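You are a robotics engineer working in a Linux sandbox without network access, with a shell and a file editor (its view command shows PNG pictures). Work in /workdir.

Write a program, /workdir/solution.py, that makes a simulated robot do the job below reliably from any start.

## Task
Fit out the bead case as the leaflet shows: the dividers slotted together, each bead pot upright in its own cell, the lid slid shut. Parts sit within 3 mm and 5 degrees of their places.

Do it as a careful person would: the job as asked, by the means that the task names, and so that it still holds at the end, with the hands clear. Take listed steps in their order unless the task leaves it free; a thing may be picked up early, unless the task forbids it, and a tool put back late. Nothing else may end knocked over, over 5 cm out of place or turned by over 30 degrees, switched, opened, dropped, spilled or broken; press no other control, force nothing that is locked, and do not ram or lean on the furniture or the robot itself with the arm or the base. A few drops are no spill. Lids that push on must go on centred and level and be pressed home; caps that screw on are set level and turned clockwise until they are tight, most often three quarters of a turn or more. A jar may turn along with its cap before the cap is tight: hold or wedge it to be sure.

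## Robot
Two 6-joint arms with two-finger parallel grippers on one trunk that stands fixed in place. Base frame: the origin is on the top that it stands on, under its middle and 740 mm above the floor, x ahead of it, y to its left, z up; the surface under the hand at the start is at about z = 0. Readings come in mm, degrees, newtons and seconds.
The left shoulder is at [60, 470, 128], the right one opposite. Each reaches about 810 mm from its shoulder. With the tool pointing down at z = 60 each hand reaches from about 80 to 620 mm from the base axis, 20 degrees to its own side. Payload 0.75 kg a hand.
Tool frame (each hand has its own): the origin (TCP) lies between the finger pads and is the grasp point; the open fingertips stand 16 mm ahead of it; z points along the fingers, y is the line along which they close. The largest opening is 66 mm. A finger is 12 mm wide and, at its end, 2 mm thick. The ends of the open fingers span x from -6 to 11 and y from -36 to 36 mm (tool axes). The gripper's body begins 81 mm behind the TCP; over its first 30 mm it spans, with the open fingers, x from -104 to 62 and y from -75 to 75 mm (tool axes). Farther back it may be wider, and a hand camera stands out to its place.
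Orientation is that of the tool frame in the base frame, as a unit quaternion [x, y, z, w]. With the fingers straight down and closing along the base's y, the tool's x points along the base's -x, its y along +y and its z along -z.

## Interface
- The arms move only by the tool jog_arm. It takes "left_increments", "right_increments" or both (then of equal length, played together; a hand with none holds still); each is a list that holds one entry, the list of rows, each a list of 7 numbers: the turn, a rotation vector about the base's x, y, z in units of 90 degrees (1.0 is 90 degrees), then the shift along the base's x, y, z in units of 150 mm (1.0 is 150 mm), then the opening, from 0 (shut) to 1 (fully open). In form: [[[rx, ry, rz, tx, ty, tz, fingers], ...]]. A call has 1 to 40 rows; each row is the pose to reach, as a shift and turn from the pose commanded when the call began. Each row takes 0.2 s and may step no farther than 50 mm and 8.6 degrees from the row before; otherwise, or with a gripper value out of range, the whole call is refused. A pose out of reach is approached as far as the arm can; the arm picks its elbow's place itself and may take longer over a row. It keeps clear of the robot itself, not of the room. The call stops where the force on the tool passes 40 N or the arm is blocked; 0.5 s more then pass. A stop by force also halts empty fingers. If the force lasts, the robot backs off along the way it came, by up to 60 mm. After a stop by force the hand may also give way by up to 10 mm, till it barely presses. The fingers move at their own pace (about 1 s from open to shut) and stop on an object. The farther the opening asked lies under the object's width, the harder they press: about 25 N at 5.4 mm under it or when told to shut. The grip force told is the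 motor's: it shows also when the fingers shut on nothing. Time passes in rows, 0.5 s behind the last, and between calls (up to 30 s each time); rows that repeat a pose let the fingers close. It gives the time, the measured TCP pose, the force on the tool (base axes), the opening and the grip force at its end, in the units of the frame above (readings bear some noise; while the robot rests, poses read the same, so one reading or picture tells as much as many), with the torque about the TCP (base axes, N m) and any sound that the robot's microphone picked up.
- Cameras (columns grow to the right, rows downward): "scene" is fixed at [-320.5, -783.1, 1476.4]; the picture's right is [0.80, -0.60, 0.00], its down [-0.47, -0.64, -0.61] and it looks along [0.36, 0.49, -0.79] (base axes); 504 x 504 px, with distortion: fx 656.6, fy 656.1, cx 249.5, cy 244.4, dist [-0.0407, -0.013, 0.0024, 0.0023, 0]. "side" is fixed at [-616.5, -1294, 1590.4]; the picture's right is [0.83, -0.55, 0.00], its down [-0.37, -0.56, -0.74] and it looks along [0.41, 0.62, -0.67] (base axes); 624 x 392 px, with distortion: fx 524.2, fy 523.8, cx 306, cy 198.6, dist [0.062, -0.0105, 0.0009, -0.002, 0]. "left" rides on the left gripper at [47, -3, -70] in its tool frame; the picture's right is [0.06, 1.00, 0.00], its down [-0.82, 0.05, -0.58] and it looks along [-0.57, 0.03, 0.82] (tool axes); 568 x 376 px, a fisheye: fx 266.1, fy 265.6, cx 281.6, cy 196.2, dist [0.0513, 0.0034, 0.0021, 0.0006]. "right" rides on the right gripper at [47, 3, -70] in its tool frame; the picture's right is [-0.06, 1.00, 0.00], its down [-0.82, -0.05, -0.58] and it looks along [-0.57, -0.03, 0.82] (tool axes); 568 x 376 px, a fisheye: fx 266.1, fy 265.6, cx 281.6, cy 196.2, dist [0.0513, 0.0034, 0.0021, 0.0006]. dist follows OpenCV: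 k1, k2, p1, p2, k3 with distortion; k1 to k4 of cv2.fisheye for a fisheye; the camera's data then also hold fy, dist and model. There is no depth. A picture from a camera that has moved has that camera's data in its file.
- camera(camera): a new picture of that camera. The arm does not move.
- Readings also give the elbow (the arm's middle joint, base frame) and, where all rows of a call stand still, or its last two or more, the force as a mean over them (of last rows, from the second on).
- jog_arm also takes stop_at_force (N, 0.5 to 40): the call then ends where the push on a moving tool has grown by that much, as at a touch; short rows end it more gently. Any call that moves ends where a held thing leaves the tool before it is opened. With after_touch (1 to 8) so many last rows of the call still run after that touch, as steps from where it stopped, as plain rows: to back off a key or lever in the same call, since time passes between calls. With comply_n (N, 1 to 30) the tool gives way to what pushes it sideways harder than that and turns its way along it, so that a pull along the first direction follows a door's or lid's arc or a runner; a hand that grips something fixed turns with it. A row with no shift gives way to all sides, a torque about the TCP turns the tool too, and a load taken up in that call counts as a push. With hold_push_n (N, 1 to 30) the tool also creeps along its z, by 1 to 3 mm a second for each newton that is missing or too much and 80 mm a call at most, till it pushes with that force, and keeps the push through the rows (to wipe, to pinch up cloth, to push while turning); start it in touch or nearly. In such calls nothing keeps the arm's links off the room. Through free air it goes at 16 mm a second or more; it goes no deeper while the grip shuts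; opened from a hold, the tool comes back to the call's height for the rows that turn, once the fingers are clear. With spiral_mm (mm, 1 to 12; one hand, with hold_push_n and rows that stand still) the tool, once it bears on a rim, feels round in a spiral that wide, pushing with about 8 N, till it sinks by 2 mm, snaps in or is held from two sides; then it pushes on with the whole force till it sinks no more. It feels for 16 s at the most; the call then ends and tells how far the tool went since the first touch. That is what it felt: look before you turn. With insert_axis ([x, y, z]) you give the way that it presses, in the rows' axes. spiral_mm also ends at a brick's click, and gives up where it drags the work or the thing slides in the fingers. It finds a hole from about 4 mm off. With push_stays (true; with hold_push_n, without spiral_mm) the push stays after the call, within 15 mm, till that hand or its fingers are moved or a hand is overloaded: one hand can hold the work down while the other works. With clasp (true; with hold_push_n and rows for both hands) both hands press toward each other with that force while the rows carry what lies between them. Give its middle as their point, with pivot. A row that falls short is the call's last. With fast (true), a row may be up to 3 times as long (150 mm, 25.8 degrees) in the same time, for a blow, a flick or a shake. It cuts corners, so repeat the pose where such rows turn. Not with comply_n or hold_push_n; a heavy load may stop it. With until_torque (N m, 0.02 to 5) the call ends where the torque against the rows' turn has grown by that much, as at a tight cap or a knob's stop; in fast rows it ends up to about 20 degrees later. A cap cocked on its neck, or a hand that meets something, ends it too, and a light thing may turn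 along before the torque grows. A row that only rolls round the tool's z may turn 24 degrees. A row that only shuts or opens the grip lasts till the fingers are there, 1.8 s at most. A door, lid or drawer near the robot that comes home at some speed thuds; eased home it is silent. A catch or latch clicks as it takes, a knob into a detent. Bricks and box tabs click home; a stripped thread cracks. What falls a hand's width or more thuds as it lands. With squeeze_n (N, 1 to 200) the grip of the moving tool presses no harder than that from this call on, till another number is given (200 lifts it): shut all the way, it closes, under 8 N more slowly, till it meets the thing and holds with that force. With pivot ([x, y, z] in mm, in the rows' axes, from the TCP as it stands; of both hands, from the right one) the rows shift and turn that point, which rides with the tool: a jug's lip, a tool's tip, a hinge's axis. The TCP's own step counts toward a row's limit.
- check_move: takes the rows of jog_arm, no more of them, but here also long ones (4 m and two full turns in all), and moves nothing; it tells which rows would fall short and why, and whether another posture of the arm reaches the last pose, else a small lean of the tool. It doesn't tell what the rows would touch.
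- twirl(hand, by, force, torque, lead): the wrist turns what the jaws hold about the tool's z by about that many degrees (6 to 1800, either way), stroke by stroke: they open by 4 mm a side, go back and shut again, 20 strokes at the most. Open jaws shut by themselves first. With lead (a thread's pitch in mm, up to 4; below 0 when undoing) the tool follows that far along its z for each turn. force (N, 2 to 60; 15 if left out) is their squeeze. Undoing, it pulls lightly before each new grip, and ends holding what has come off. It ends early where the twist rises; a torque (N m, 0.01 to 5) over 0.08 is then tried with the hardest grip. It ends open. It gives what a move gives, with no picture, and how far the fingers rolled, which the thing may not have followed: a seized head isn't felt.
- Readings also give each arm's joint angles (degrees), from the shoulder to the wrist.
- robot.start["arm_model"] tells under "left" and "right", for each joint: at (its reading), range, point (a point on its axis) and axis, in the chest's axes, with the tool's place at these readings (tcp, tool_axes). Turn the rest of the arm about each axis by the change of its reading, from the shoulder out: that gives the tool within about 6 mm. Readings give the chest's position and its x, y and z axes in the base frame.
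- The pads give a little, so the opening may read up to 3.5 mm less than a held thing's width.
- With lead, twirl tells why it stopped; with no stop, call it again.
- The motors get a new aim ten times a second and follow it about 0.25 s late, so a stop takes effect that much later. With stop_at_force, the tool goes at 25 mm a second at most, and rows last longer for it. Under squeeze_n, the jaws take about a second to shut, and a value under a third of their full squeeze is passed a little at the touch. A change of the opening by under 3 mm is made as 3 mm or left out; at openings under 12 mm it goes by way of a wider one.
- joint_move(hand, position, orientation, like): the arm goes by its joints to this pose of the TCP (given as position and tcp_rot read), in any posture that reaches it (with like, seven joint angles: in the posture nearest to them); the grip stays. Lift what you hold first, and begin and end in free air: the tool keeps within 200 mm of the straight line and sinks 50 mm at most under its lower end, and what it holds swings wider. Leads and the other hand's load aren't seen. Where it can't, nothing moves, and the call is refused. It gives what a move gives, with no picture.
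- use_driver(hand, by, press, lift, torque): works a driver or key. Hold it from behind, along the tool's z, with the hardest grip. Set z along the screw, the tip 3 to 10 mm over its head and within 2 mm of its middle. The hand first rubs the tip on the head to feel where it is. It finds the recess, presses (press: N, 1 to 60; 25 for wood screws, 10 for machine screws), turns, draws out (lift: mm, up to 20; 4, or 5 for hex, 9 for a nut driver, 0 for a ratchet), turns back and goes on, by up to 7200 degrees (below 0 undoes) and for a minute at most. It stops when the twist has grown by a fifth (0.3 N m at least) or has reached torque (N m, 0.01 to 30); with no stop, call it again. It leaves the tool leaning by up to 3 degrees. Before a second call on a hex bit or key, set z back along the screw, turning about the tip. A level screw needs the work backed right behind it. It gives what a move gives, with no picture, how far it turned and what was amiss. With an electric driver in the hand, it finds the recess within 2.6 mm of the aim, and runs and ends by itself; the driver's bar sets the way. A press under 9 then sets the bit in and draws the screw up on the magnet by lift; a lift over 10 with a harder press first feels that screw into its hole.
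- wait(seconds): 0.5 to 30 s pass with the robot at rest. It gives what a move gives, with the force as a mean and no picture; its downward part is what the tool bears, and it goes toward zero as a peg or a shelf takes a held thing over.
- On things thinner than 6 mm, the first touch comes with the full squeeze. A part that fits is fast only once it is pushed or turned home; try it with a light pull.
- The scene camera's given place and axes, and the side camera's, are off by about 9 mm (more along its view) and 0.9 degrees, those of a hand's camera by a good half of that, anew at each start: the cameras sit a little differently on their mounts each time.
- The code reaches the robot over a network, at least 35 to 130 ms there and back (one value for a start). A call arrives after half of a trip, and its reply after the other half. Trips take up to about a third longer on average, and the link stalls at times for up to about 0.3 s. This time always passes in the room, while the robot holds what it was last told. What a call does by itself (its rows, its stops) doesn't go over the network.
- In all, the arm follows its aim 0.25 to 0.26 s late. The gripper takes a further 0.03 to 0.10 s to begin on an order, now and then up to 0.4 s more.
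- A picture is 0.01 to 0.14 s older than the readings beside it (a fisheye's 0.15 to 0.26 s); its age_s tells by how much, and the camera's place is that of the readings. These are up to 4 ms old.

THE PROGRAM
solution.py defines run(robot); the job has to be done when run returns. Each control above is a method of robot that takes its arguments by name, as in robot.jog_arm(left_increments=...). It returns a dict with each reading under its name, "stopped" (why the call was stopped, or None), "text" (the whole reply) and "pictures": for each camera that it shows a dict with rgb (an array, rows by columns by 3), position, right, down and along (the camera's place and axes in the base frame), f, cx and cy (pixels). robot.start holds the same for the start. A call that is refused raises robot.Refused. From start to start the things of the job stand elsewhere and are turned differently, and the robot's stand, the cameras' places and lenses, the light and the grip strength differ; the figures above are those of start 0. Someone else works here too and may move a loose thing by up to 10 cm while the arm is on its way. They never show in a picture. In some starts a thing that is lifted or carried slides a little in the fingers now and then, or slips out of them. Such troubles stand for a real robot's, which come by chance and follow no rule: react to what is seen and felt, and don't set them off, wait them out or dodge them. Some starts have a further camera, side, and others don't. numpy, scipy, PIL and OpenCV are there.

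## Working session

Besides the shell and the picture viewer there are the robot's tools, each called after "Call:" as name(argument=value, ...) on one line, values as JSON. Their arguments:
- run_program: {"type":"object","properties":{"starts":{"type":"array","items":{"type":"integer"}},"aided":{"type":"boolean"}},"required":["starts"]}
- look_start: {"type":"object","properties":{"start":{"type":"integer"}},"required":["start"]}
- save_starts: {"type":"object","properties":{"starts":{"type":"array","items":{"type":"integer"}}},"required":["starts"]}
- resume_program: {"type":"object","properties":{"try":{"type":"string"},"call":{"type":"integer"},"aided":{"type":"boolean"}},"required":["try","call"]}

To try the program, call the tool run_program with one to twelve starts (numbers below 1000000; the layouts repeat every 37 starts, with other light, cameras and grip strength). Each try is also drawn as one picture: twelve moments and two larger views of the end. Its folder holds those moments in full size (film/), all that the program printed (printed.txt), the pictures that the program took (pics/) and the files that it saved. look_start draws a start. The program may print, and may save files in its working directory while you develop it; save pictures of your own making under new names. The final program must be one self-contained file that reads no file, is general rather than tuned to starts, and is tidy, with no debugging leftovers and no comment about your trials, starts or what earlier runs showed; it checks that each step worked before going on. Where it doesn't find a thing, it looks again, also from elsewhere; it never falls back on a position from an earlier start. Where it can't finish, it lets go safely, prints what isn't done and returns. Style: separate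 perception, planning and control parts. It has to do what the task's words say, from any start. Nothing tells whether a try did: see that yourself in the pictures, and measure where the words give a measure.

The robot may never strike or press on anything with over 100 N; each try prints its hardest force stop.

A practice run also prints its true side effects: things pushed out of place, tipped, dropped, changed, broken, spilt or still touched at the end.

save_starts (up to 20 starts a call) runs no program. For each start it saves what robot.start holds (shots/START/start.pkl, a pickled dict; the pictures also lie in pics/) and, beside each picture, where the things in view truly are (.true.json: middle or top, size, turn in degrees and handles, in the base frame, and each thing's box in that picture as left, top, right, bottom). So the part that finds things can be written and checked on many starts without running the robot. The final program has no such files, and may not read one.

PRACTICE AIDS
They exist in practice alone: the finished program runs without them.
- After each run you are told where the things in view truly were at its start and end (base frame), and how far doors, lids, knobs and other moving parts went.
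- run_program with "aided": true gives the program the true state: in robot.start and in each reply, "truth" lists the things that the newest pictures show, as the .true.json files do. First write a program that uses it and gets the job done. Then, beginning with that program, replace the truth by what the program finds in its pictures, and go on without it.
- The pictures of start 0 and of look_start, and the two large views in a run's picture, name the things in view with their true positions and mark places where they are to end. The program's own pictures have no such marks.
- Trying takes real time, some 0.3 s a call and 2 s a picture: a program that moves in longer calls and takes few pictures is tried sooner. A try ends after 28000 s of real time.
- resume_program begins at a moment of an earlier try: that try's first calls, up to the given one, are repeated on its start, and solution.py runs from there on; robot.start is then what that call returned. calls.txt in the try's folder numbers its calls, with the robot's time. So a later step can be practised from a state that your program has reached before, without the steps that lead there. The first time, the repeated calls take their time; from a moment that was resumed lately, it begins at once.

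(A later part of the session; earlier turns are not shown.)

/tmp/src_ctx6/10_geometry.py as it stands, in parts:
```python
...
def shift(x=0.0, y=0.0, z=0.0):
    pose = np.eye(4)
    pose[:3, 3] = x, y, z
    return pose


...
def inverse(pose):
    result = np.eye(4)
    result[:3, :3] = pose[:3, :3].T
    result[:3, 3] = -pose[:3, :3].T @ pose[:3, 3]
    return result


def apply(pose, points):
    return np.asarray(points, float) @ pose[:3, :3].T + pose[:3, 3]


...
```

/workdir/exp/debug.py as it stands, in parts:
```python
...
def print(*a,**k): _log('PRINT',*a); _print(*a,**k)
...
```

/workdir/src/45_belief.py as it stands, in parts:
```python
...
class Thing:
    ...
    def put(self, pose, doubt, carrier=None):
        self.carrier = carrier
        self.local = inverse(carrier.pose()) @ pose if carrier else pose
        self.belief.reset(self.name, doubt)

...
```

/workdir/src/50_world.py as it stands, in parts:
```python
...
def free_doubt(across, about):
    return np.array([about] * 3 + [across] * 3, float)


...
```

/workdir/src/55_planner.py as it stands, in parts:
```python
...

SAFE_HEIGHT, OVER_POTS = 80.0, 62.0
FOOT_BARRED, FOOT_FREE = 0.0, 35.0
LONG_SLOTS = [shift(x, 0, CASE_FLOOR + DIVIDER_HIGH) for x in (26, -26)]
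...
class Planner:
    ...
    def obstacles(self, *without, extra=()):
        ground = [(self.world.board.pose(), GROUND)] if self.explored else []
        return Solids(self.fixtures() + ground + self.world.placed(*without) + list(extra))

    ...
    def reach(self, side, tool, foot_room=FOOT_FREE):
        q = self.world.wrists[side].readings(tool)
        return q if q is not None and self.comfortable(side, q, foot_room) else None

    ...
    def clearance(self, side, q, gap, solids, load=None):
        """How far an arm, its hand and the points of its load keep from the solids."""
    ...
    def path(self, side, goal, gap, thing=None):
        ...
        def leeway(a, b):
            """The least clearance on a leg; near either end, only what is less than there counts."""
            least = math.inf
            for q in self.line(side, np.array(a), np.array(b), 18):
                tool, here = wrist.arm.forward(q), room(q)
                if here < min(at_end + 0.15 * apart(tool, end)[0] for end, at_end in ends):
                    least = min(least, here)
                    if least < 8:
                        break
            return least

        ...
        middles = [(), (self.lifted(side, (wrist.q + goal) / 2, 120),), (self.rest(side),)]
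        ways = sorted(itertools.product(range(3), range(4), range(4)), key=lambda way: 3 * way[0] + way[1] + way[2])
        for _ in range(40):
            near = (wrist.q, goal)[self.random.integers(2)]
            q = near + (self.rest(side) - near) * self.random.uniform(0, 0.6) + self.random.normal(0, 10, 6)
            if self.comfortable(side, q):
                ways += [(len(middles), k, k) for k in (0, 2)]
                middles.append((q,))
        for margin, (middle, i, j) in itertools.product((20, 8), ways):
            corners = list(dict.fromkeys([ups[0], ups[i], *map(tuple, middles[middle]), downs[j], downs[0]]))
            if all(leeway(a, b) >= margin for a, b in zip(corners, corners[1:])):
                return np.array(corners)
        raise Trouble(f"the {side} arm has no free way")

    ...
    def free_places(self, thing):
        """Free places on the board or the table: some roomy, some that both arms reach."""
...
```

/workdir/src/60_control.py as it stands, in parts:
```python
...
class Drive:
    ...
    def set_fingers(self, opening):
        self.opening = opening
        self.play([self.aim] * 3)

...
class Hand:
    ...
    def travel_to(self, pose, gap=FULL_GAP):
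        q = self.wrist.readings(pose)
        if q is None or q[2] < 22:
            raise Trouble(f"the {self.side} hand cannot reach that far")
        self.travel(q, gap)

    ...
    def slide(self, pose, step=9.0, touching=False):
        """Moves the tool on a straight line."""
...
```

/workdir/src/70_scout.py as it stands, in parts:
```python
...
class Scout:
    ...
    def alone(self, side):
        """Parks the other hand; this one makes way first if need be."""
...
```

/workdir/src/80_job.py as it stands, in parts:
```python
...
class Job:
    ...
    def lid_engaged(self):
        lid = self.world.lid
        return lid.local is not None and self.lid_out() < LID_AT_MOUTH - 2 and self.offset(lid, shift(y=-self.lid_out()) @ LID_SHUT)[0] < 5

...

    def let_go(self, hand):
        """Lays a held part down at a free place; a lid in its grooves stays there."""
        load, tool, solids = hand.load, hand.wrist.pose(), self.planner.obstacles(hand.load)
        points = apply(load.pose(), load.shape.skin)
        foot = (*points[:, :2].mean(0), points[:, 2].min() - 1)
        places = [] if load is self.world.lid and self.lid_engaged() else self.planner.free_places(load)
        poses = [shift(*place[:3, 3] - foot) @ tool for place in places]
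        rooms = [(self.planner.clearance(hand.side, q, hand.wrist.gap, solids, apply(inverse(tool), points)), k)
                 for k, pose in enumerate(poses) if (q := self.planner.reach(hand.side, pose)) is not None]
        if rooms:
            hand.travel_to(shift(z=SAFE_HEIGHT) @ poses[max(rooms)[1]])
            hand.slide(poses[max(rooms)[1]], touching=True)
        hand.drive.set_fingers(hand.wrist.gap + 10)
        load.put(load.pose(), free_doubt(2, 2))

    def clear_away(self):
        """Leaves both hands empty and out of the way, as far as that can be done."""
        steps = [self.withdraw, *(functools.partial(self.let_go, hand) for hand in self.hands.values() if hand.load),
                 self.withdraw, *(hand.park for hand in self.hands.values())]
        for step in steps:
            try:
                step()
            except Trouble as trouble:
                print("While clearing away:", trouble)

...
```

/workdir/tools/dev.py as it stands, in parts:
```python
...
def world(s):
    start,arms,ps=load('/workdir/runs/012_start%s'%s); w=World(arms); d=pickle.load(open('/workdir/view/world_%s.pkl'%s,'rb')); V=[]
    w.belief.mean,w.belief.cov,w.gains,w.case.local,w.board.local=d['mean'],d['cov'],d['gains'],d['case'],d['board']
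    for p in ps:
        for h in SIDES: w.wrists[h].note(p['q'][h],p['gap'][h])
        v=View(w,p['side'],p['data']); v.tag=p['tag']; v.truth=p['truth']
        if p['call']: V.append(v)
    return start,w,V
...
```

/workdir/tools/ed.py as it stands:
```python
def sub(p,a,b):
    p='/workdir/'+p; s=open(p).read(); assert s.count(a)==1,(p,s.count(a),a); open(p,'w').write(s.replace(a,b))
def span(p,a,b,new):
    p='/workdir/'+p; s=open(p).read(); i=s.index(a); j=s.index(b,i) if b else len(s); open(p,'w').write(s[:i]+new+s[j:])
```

```bash
cd /workdir && cat exp/debug.py tools/mk.sh tools/dev.py tools/tr.sh tools/t_ov.py; ls tools
```

```text
import pickle as _pk, time as _tm, os as _os, traceback as _tb
RESUME=None
STOP=None
_F=open('trace.txt','w') if __name__!='x' else None
class _S: calls=0; quiet=0; last=None; t0=_tm.time(); canv={}; truth={}; pic=0
def _log(*a):
    if a==('   -',): return
    _F.write('%3d t%4.0f c%3.0f  '%(_S.calls,_S.last['time'] if _S.last else 0,_tm.process_time())+' '.join(str(x) for x in a)+'\n'); _F.flush()
_print=print
def print(*a,**k): _log('PRINT',*a); _print(*a,**k)
def _r(v,n=1): return '['+' '.join('%.*f'%(n,x) for x in np.ravel(v))+']'
class Rec:
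    def __init__(s,robot): s._r=robot; s.start=robot.start; s.Refused=robot.Refused; s.log=[('start',None,robot.start)]; _S.last=robot.start if 'time' in robot.start else None
    def __getattr__(s,n):
        def f(**k):
            _S.calls+=1
            r=getattr(s._r,n)(**k)
            if 'left_position' in r: _S.last=r
            if r.get('stopped'): _log('STOPPED',r['stopped'])
            if n!='camera':
                for key in r:
                    if 'sound' in key or 'hear' in key or 'microphone' in key: _log('SOUND',key,r[key])
            if n=='camera': _S.pic=_S.calls; _S.truth=r.get('truth') or []
            s.log.append((n,k,{a:b for a,b in r.items() if a!='pictures'})); return r
        return f
def _canvas(rgb,sc=2):
    im=rgb[:,:,::-1].astype(np.float32)/255
    im=(np.clip(im/np.percentile(im,95),0,1)**0.8*255).astype(np.uint8)
    return np.ascontiguousarray(cv2.resize(im,None,fx=sc,fy=sc,interpolation=cv2.INTER_CUBIC))
def _rel(w,t):
    p=inverse(w.case.pose())@t.pose()
    if t is w.case: return _r(untwist(inverse(w.board.pose())@t.pose())[2:]) if w.board.local is not None else ''
    return _r(p[:3,3])+(' ax'+_r(np.degrees(p[:3,2][:2])) if is_pot(t) else ' rot'+_r(untwist(turn(z=-90*round(heading(p)/90))@p)[:3]))
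def _true(w,t):
    tr=_S.truth or []; c=[x for x in tr if 'bead case' in x['name'] and x['centre'][2]<80]
    if c and t is w.case: return 'TRUE'+_r(c[0]['centre'],0)+' yaw%d'%(c[0]['yaw']+90)
    if not c or t is w.board: return ''
    C=shift(*c[0]['centre'])@turn(z=c[0]['yaw']+90)@shift(z=-29); p=apply(inverse(w.case.pose()),t.pose()[:3,3])
    o=[x for x in tr if t.name.split()[0] in x['name'].split() and 'board' not in x['name']]
    if not o: return ''
    x=min(o,key=lambda x:np.linalg.norm(apply(inverse(C),x['centre'])-p)); return 'TRUE'+_r(apply(inverse(C),x['centre'])-(0,0,11*(t is w.lid)),0)+' yaw%d tilt%d'%(x['yaw']-c[0]['yaw'],x['tilt'])
_follow=World.follow
def _draw(w,view,thing):
    if not hasattr(view,'im'): view.im=_canvas(view.data['rgb'])
    tr=Trace(view.picture,thing.shape,inverse(view.camera())@thing.pose(),w.screen(view,thing))
    for u in ((tr.pixels+.5)*2-.5).round().astype(int): view.im[max(u[1],0):u[1]+2,max(u[0],0):u[0]+1]=(0,255,255) if thing is w.case else (255,0,255)
    cv2.imwrite('v%03d.jpg'%getattr(view,'num',0),view.im,[1,88])
_picture=Hand.picture
def picture(h):
    v=_picture(h); v.num=_S.pic; w=h.world; car={id(w.case):'case',**{id(x):k for k,x in w.wrists.items()}}
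    _S.moments[v.num]=dict(side=v.side,mean=w.belief.mean.copy(),cov=w.belief.cov.astype(np.float32),gains=dict(w.gains),things=[(t.local,car.get(id(t.carrier))) for t in (w.case,w.board,*w.parts)],wr={k:(x.q,x.gap) for k,x in w.wrists.items()},truth=_S.truth,data={**v.data,'rgb':cv2.imencode('.png',v.data['rgb'])[1]})
    _pk.dump(_S.moments.pop(v.num),open('m%03d.pkl'%v.num,'wb')); return v
_S.moments={}
Hand.picture=picture
_see=World.see; _S.qs=[]
def see(w,view,thing,*a):
    f=_see(w,view,thing,*a); _S.qs.append(view.side[0]+('%.2f'%f.quality if f else '-')); return f
World.see=see
def follow(w,views,thing,*a):
    _S.qs=[]; p0=thing.pose(); q=_follow(w,views,thing,*a)
    if thing is not w.case or q is None or q<.65 or apart(p0,thing.pose())[0]>.5: _log('  see',thing.name,'%.2f'%q if q is not None else None,','.join(_S.qs),_rel(w,thing),_true(w,thing))
    for v in views: _draw(w,v,thing)
    return q
World.follow=follow
_adopt=World.adopt
def adopt(w,thing,guesses,views,*a,**k):
    _S.quiet+=1
    try: q=_adopt(w,thing,guesses,views,*a,**k)
    finally: _S.quiet-=1
    _log('  adopt',thing.name,'%.2f'%q,len(guesses),_rel(w,thing) if thing.local is not None else None); return q
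World.adopt=adopt
def _wrap(cls,name,after=None,before=None):
    f=getattr(cls,name)
    def g(s,*a,**k):
        if before: _log(before(s,*a,**k))
        r=f(s,*a,**k)
        if after: _log(after(s,r,*a,**k))
        return r
    setattr(cls,name,g)
_wrap(Hand,'slide',lambda h,r,p,*a,**k:' slide %s to%s miss%s gap%.1f F%s'%(h.side[0],_r(p[:3,3],0),_r(h.miss(p)),h.wrist.gap,_r(_S.last[h.side+'_ft_force'],0)))
_wrap(Hand,'travel',lambda h,r,q,*a,**k:' travel %s at%s q%s gap%.1f'%(h.side[0],_r(h.wrist.pose()[:3,3],0),_r(h.wrist.q,0),h.wrist.gap))
_wrap(Drive,'set_fingers',lambda d,r,o:' fingers %.0f -> %.1f'%(o,d.wrist.gap))
_wrap(Planner,'route',lambda p,m,t,*a:'ROUTE %s %s grip%s take(c%.2f gap%d room%.1f) to%s lean%.0f leave(c%.2f gap%d room%.1f)'%(t.name,m.side,_r(m.grip.pose[:3,2],2),m.take.cost,m.take.gap,m.take.room,_r(m.pose[:3,3],0),lean(m.pose),m.leave.cost,m.leave.gap,m.leave.room))
_wrap(Hand,'slide',lambda h,r,*a,**k:'   nose%s'%_r(apply(inverse(h.world.case.pose())@h.load.pose(),[(79,92,0),(-79,92,0)])-[(79,-96,48),(-79,-96,48)]) if h.load is h.world.lid else '   -')
_wrap(World,'cap_evidence',lambda w,r,*a:'  cap %.1f'%r)
def _state(job):
    w=job.world; every=[w.case,w.board,*w.parts]; car={id(w.case):'case',**{id(x):h for h,x in w.wrists.items()}}
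    return dict(mean=w.belief.mean,cov=w.belief.cov,gains=w.gains,things=[(t.local,car.get(id(t.carrier)),t.last_seen) for t in every],
      stands=[(p,s.solid) for p,s in job.planner.stands.values()],wr={h:(x.q,x.gap) for h,x in w.wrists.items()},blank={h:(v.data,v.gap) for h,v in job.scout.blank.items()},
      drives={h:{k:v for k,v in x.drive.__dict__.items() if k not in('link','wrist','arm')} for h,x in job.hands.items()},start={k:v for k,v in job._start.items() if k!='pictures'},calls=_S.calls)
def _restore(job,d):
    w=job.world; w.belief.mean,w.belief.cov,w.gains=d['mean'].copy(),d['cov'].copy(),d['gains']; car={'case':w.case,None:None,**w.wrists}
    for t,(l,c,s) in zip([w.case,w.board,*w.parts],d['things']): t.local,t.carrier,t.last_seen=l,car[c],s
    job.planner.stands={t:(p,Solid(s)) for t,(p,s) in zip(w.parts,d['stands'])}; job.planner.explored=True
    for h in SIDES:
        w.wrists[h].q,w.wrists[h].gap=d['wr'][h][0],d['blank'][h][1]; job.scout.blank[h]=View(w,h,d['blank'][h][0]); w.wrists[h].gap=d['wr'][h][1]; job.hands[h].drive.__dict__.update(d['drives'][h])
    _S.calls=d['calls']
_fit=Job.fit
class _Stop(BaseException): pass
def fit(job,thing,*a,**k):
    if not job.seated(thing):
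        _log('=== FIT',thing.name); _pk.dump(_state(job),open('state_%03d.pkl'%_S.calls,'wb'))
        if STOP and thing.name.startswith(STOP): raise _Stop
    try: return _fit(job,thing,*a,**k)
    except Exception as e:
        if not isinstance(e,Trouble): _log(_tb.format_exc()); _print(_tb.format_exc()[-900:])
        raise
Job.fit=fit
def run(robot):
    robot=Rec(robot)
    try:
        if RESUME:
            d=_pk.load(open(RESUME,'rb')); robot.start=d['start']; job=Job(robot); _restore(job,d); job.prepare=lambda:None
        else: job=Job(robot)
        job._start=robot.start; job.run()
    except _Stop: pass
    except Exception: _log(_tb.format_exc()); _print(_tb.format_exc()[-900:])
    finally: _pk.dump(robot.log,open('log.pkl','wb')); _print('real %.0f cpu %.0f calls %d'%(_tm.time()-_S.t0,_tm.process_time(),_S.calls))
#!/bin/bash
# mk.sh [STOP name|-] [RESUME state file]
cd /workdir; python3 tools/build.py solution.py exp/debug.py $EXTRA
[ -n "$1" ] && [ "$1" != "-" ] && sed -i "s|^STOP=None|STOP='$1'|" solution.py
[ -n "$2" ] && sed -i "s|^RESUME=None|RESUME='$2'|" solution.py
python3 -m py_compile solution.py && wc -l solution.py
import glob,pickle,sys,time
for _f in sorted(glob.glob('/workdir/src/*.py')): exec(compile(open(_f).read(),_f,'exec'))
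np.set_printoptions(precision=2,suppress=True,linewidth=180)
class _L: pass
def qof(arm,st,side):
    return arm.joints(st)
def load(run):
    log=pickle.load(open(run+'/log.pkl','rb')); out=[]; last=None; start=log[0][2]
    if 'arm_model' not in start: start=pickle.load(open('/workdir/shots/0/start.pkl','rb'))
    arms={h:Arm(h,start) for h in('left','right')}
    for k,(kind,a,r) in enumerate(log):
        if 'right_position' in r: last=r
        for c,p in r.get('pictures',{}).items():
            if c in arms: out.append(dict(data=p,side=c,call=k,tag=a.get('tag','') if isinstance(a,dict) else str(a),truth=r.get('truth'),q={h:qof(arms[h],last,h) for h in arms},gap={h:last[h+'_finger_gap'] for h in arms}))
    return start,arms,out
def canvas(rgb,sc=2):
    im=rgb[:,:,::-1].astype(np.float32)/255
    im=(np.clip(im/np.percentile(im,90),0,1)**0.75*255).astype(np.uint8)
    return cv2.resize(im,None,fx=sc,fy=sc,interpolation=cv2.INTER_CUBIC)
def dots(im,px,col=(0,255,255),sc=2):
    for u in ((px+.5)*sc-.5).round().astype(int):
        if 0<=u[0]<im.shape[1] and 0<=u[1]<im.shape[0]: im[u[1]:u[1]+1+(sc>3),u[0]:u[0]+1+(sc>3)]=col
def label(im,t,y=18): cv2.putText(im,t,(5,y),0,0.55,(0,255,255),1)
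def sheet(ims,cols,out):
    h=max(i.shape[0] for i in ims);w=max(i.shape[1] for i in ims)
    M=np.zeros(((len(ims)+cols-1)//cols*h,cols*w,3),np.uint8)
    for k,i in enumerate(ims): M[(k//cols)*h:(k//cols)*h+i.shape[0],(k%cols)*w:(k%cols)*w+i.shape[1]]=i
    cv2.imwrite(out,M)
NOBLOCK=lambda p:np.zeros(len(p),bool)
def cams(name):
    d=pickle.load(open('/workdir/view/cams_%s.pkl'%name,'rb'))
    for v in d['views']: v['pic']=Picture(v['data'],v['gains']); v['pic'].mask_fingers(v['tool'],v['gap'])
    return d['views'],d['base']
def ortho(v,o,ex,ey,nx,ny,step,grid=10):
    P=np.array(o,float)+np.arange(nx)[None,:,None]*step*np.array(ex)+np.arange(ny)[:,None,None]*step*np.array(ey)
    px=v['pic'].project(apply(inverse(v['cam']),P)).astype(np.float32); im=cv2.remap(canvas(v['data']['rgb'],1),px,None,cv2.INTER_CUBIC)
    a=np.dot(o,ex); b=np.dot(o,ey); sx=np.sum(ex) if np.abs(ex).max()==1 else 1; sy=np.sum(ey) if np.abs(ey).max()==1 else 1
    for g in np.arange(np.ceil(a/grid)*grid,a+nx*step,grid):
        X=int(round((g-a)/step)); im[::6,X:X+1]=(255,255,0); cv2.putText(im,'%g'%(g*sx),(X+2,12),0,.35,(0,255,255),1)
    for g in np.arange(np.ceil(b/grid)*grid,b+ny*step,grid):
        Y=int(round((g-b)/step)); im[Y:Y+1,::6]=(255,255,0); cv2.putText(im,'%g'%(g*sy),(2,Y-2),0,.35,(0,255,255),1)
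    return im
import json
def truth0(s):
    tr={}
    for f in glob.glob(f'/workdir/shots/{s}/pics/*.true.json'):
        for t in json.load(open(f))['things']: tr[t['name'] if 'divider' not in t['name'] else t['name']+str(t['centre'][0])]=t
    cy=[t['centre'][1]+{'woo':0,'sli':245,'lon':245,'sho':245}[n[:3]] for n,t in tr.items() if n[:3] in('woo','sli','lon','sho')][0]
    return cy,tr
def world(s):
    start,arms,ps=load('/workdir/runs/012_start%s'%s); w=World(arms); d=pickle.load(open('/workdir/view/world_%s.pkl'%s,'rb')); V=[]
    w.belief.mean,w.belief.cov,w.gains,w.case.local,w.board.local=d['mean'],d['cov'],d['gains'],d['case'],d['board']
    for p in ps:
        for h in SIDES: w.wrists[h].note(p['q'][h],p['gap'][h])
        v=View(w,p['side'],p['data']); v.tag=p['tag']; v.truth=p['truth']
        if p['call']: V.append(v)
    return start,w,V
def survey(name):
    d=pickle.load(open('/workdir/view/survey_%s.pkl'%name,'rb')); w=World({h:Arm(h,d['start']) for h in SIDES}); V=[]
    w.belief.mean,w.belief.cov,w.gains,w.case.local,w.board.local=d['mean'].copy(),d['cov'].copy(),d['gains'],d['case'],d['board']
    for v in d['views']:
        a,b=w.wrists[v['side']],w.wrists[w.other(v['side'])]; a.q,a.gap,b.q,b.gap=v['q'],v['gap'],v['oq'],v['og']; V.append(View(w,v['side'],v['data']))
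    for h in SIDES: w.wrists[h].q,w.wrists[h].gap=d['wr'][h]
    return w,V,d['region']
def moment(run,*nums):
    """world as it was when the last of these pictures was taken, and the views"""
    w=World({h:Arm(h,_start0()) for h in SIDES}); V=[]
    for n in nums:
        d=pickle.load(open(run+'/m%03d.pkl'%n,'rb')); w.belief.mean,w.belief.cov,w.gains=d['mean'],d['cov'].astype(float)+1e-6*np.eye(len(d['mean'])),d['gains']; car={'case':w.case,None:None,**w.wrists}
        for t,(l,c) in zip([w.case,w.board,*w.parts],d['things']): t.local,t.carrier=l,car[c]
        for h in SIDES: w.wrists[h].q,w.wrists[h].gap=d['wr'][h]
        v=View(w,d['side'],{**d['data'],'rgb':cv2.imdecode(d['data']['rgb'],1)}); v.truth=d['truth']; V.append(v)
    return w,V

@functools.cache
def _start0(): return pickle.load(open('/workdir/shots/0/start.pkl','rb'))
#!/bin/bash
# tr.sh run from to : compact trace
awk -v a=${2:-0} -v b=${3:-99999} '$1+0>=a && $1+0<=b || $1+0==0' /workdir/runs/$1/trace.txt | sed -E 's/ t *[0-9]+ c *[0-9]+ +/ /; s/long divider /LD/g; s/short divider /SD/g; s/ F\[.*\]$//; s/-0\.0([] ])/0\1/g; s/([ []) *0\.0([] ])/\10\2/g' | cut -c1-175
exec(open('/workdir/tools/dev.py').read())
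def overlay(w,v,t,sc=4,pad=14,plain=False):
    pose=inverse(v.camera())@t.pose(); tr=Trace(v.picture,t.shape,pose,w.screen(v,t))
    px=v.picture.project(apply(pose,t.shape.skin)); lo=np.clip(px.min(0)-pad,0,None).astype(int); hi=np.minimum(px.max(0)+pad,(568,376)).astype(int)
    im=canvas(v.data['rgb'],sc); raw=im.copy()
    if len(tr.pixels):
        off,st=v.picture.ridges(tr,t.colour,3); near=kinship(off,st,0.6).max(1)
        dots(im,tr.pixels[near>.5],(0,255,0),sc); dots(im,tr.pixels[(near<=.5)&(near>.2)],(0,255,255),sc); dots(im,tr.pixels[near<=.2],(0,0,255),sc)
    return (raw if plain else im)[lo[1]*sc:hi[1]*sc,lo[0]*sc:hi[0]*sc].copy()
build.py
crop.py
dev.py
ed.py
kin0.py
lib0.py
lib1.py
mk.sh
mont.py
plot.py
replay.py
sheet.py
summ.py
t_build.py
t_cal.py
t_cams.py
t_close.py
t_col.py
t_col2.py
t_dark.py
t_dims.py
t_div.py
t_drift.py
t_find.py
t_fing.py
t_fits.py
t_held.py
t_leaf.py
t_lid.py
t_model.py
t_ov.py
t_plan.py
t_plan2.py
t_pot.py
t_pot2.py
t_pot3.py
t_r13.py
t_van.py
t_world.py
tr.sh
```

```bash
cd /workdir && cat tools/ed.py && python3 - <<'E'
exec(open('tools/ed.py').read())
sub('src/55_planner.py','''                    if least < 8:
                        break''','''                    if least < MARGINS[-1]:
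                        break''')
sub('src/55_planner.py','itertools.product((20, 8), ways)','itertools.product(MARGINS, ways)')
sub('src/55_planner.py','SAFE_HEIGHT, OVER_POTS = 80.0, 62.0\n','SAFE_HEIGHT, OVER_POTS, MARGINS = 80.0, 62.0, (20, 8, 4)\n')
span('src/80_job.py','    def let_go(self, hand):','    def clear_away(self):','''    def let_go(self, hand):
        """Lays a held part down at the roomiest place that the hand gets to; a lid in its grooves stays there."""
        load, tool, solids = hand.load, hand.wrist.pose(), self.planner.obstacles(hand.load)
        points = apply(load.pose(), load.shape.skin)
        foot = (*points[:, :2].mean(0), points[:, 2].min() - 1)
        places = [] if load is self.world.lid and self.lid_engaged() else self.planner.free_places(load)
        poses = [shift(*place[:3, 3] - foot) @ tool for place in places]
        rooms = [(self.planner.clearance(hand.side, q, hand.wrist.gap, solids, apply(inverse(tool), points)), k)
                 for k, pose in enumerate(poses) if (q := self.planner.reach(hand.side, pose)) is not None]
        for _, k in sorted(rooms, reverse=True):
            try:
                self.scout.alone(hand.side).travel_to(shift(z=SAFE_HEIGHT) @ poses[k])
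                hand.slide(poses[k], touching=True)
                break
            except Trouble as trouble:
                print("Trying another place:", trouble)
        hand.drive.set_fingers(hand.wrist.gap + 10)
        load.put(load.pose(), free_doubt(2, 2))

''')
E
sed -n '/def let_go/,/def clear_away/p' src/80_job.py | tail -8; tools/mk.sh -
```

```text
def sub(p,a,b):
    p='/workdir/'+p; s=open(p).read(); assert s.count(a)==1,(p,s.count(a),a); open(p,'w').write(s.replace(a,b))
def span(p,a,b,new):
    p='/workdir/'+p; s=open(p).read(); i=s.index(a); j=s.index(b,i) if b else len(s); open(p,'w').write(s[:i]+new+s[j:])
                hand.slide(poses[k], touching=True)
                break
            except Trouble as trouble:
                print("Trying another place:", trouble)
        hand.drive.set_fingers(hand.wrist.gap + 10)
        load.put(load.pose(), free_doubt(2, 2))

    def clear_away(self):
2336 solution.py
```

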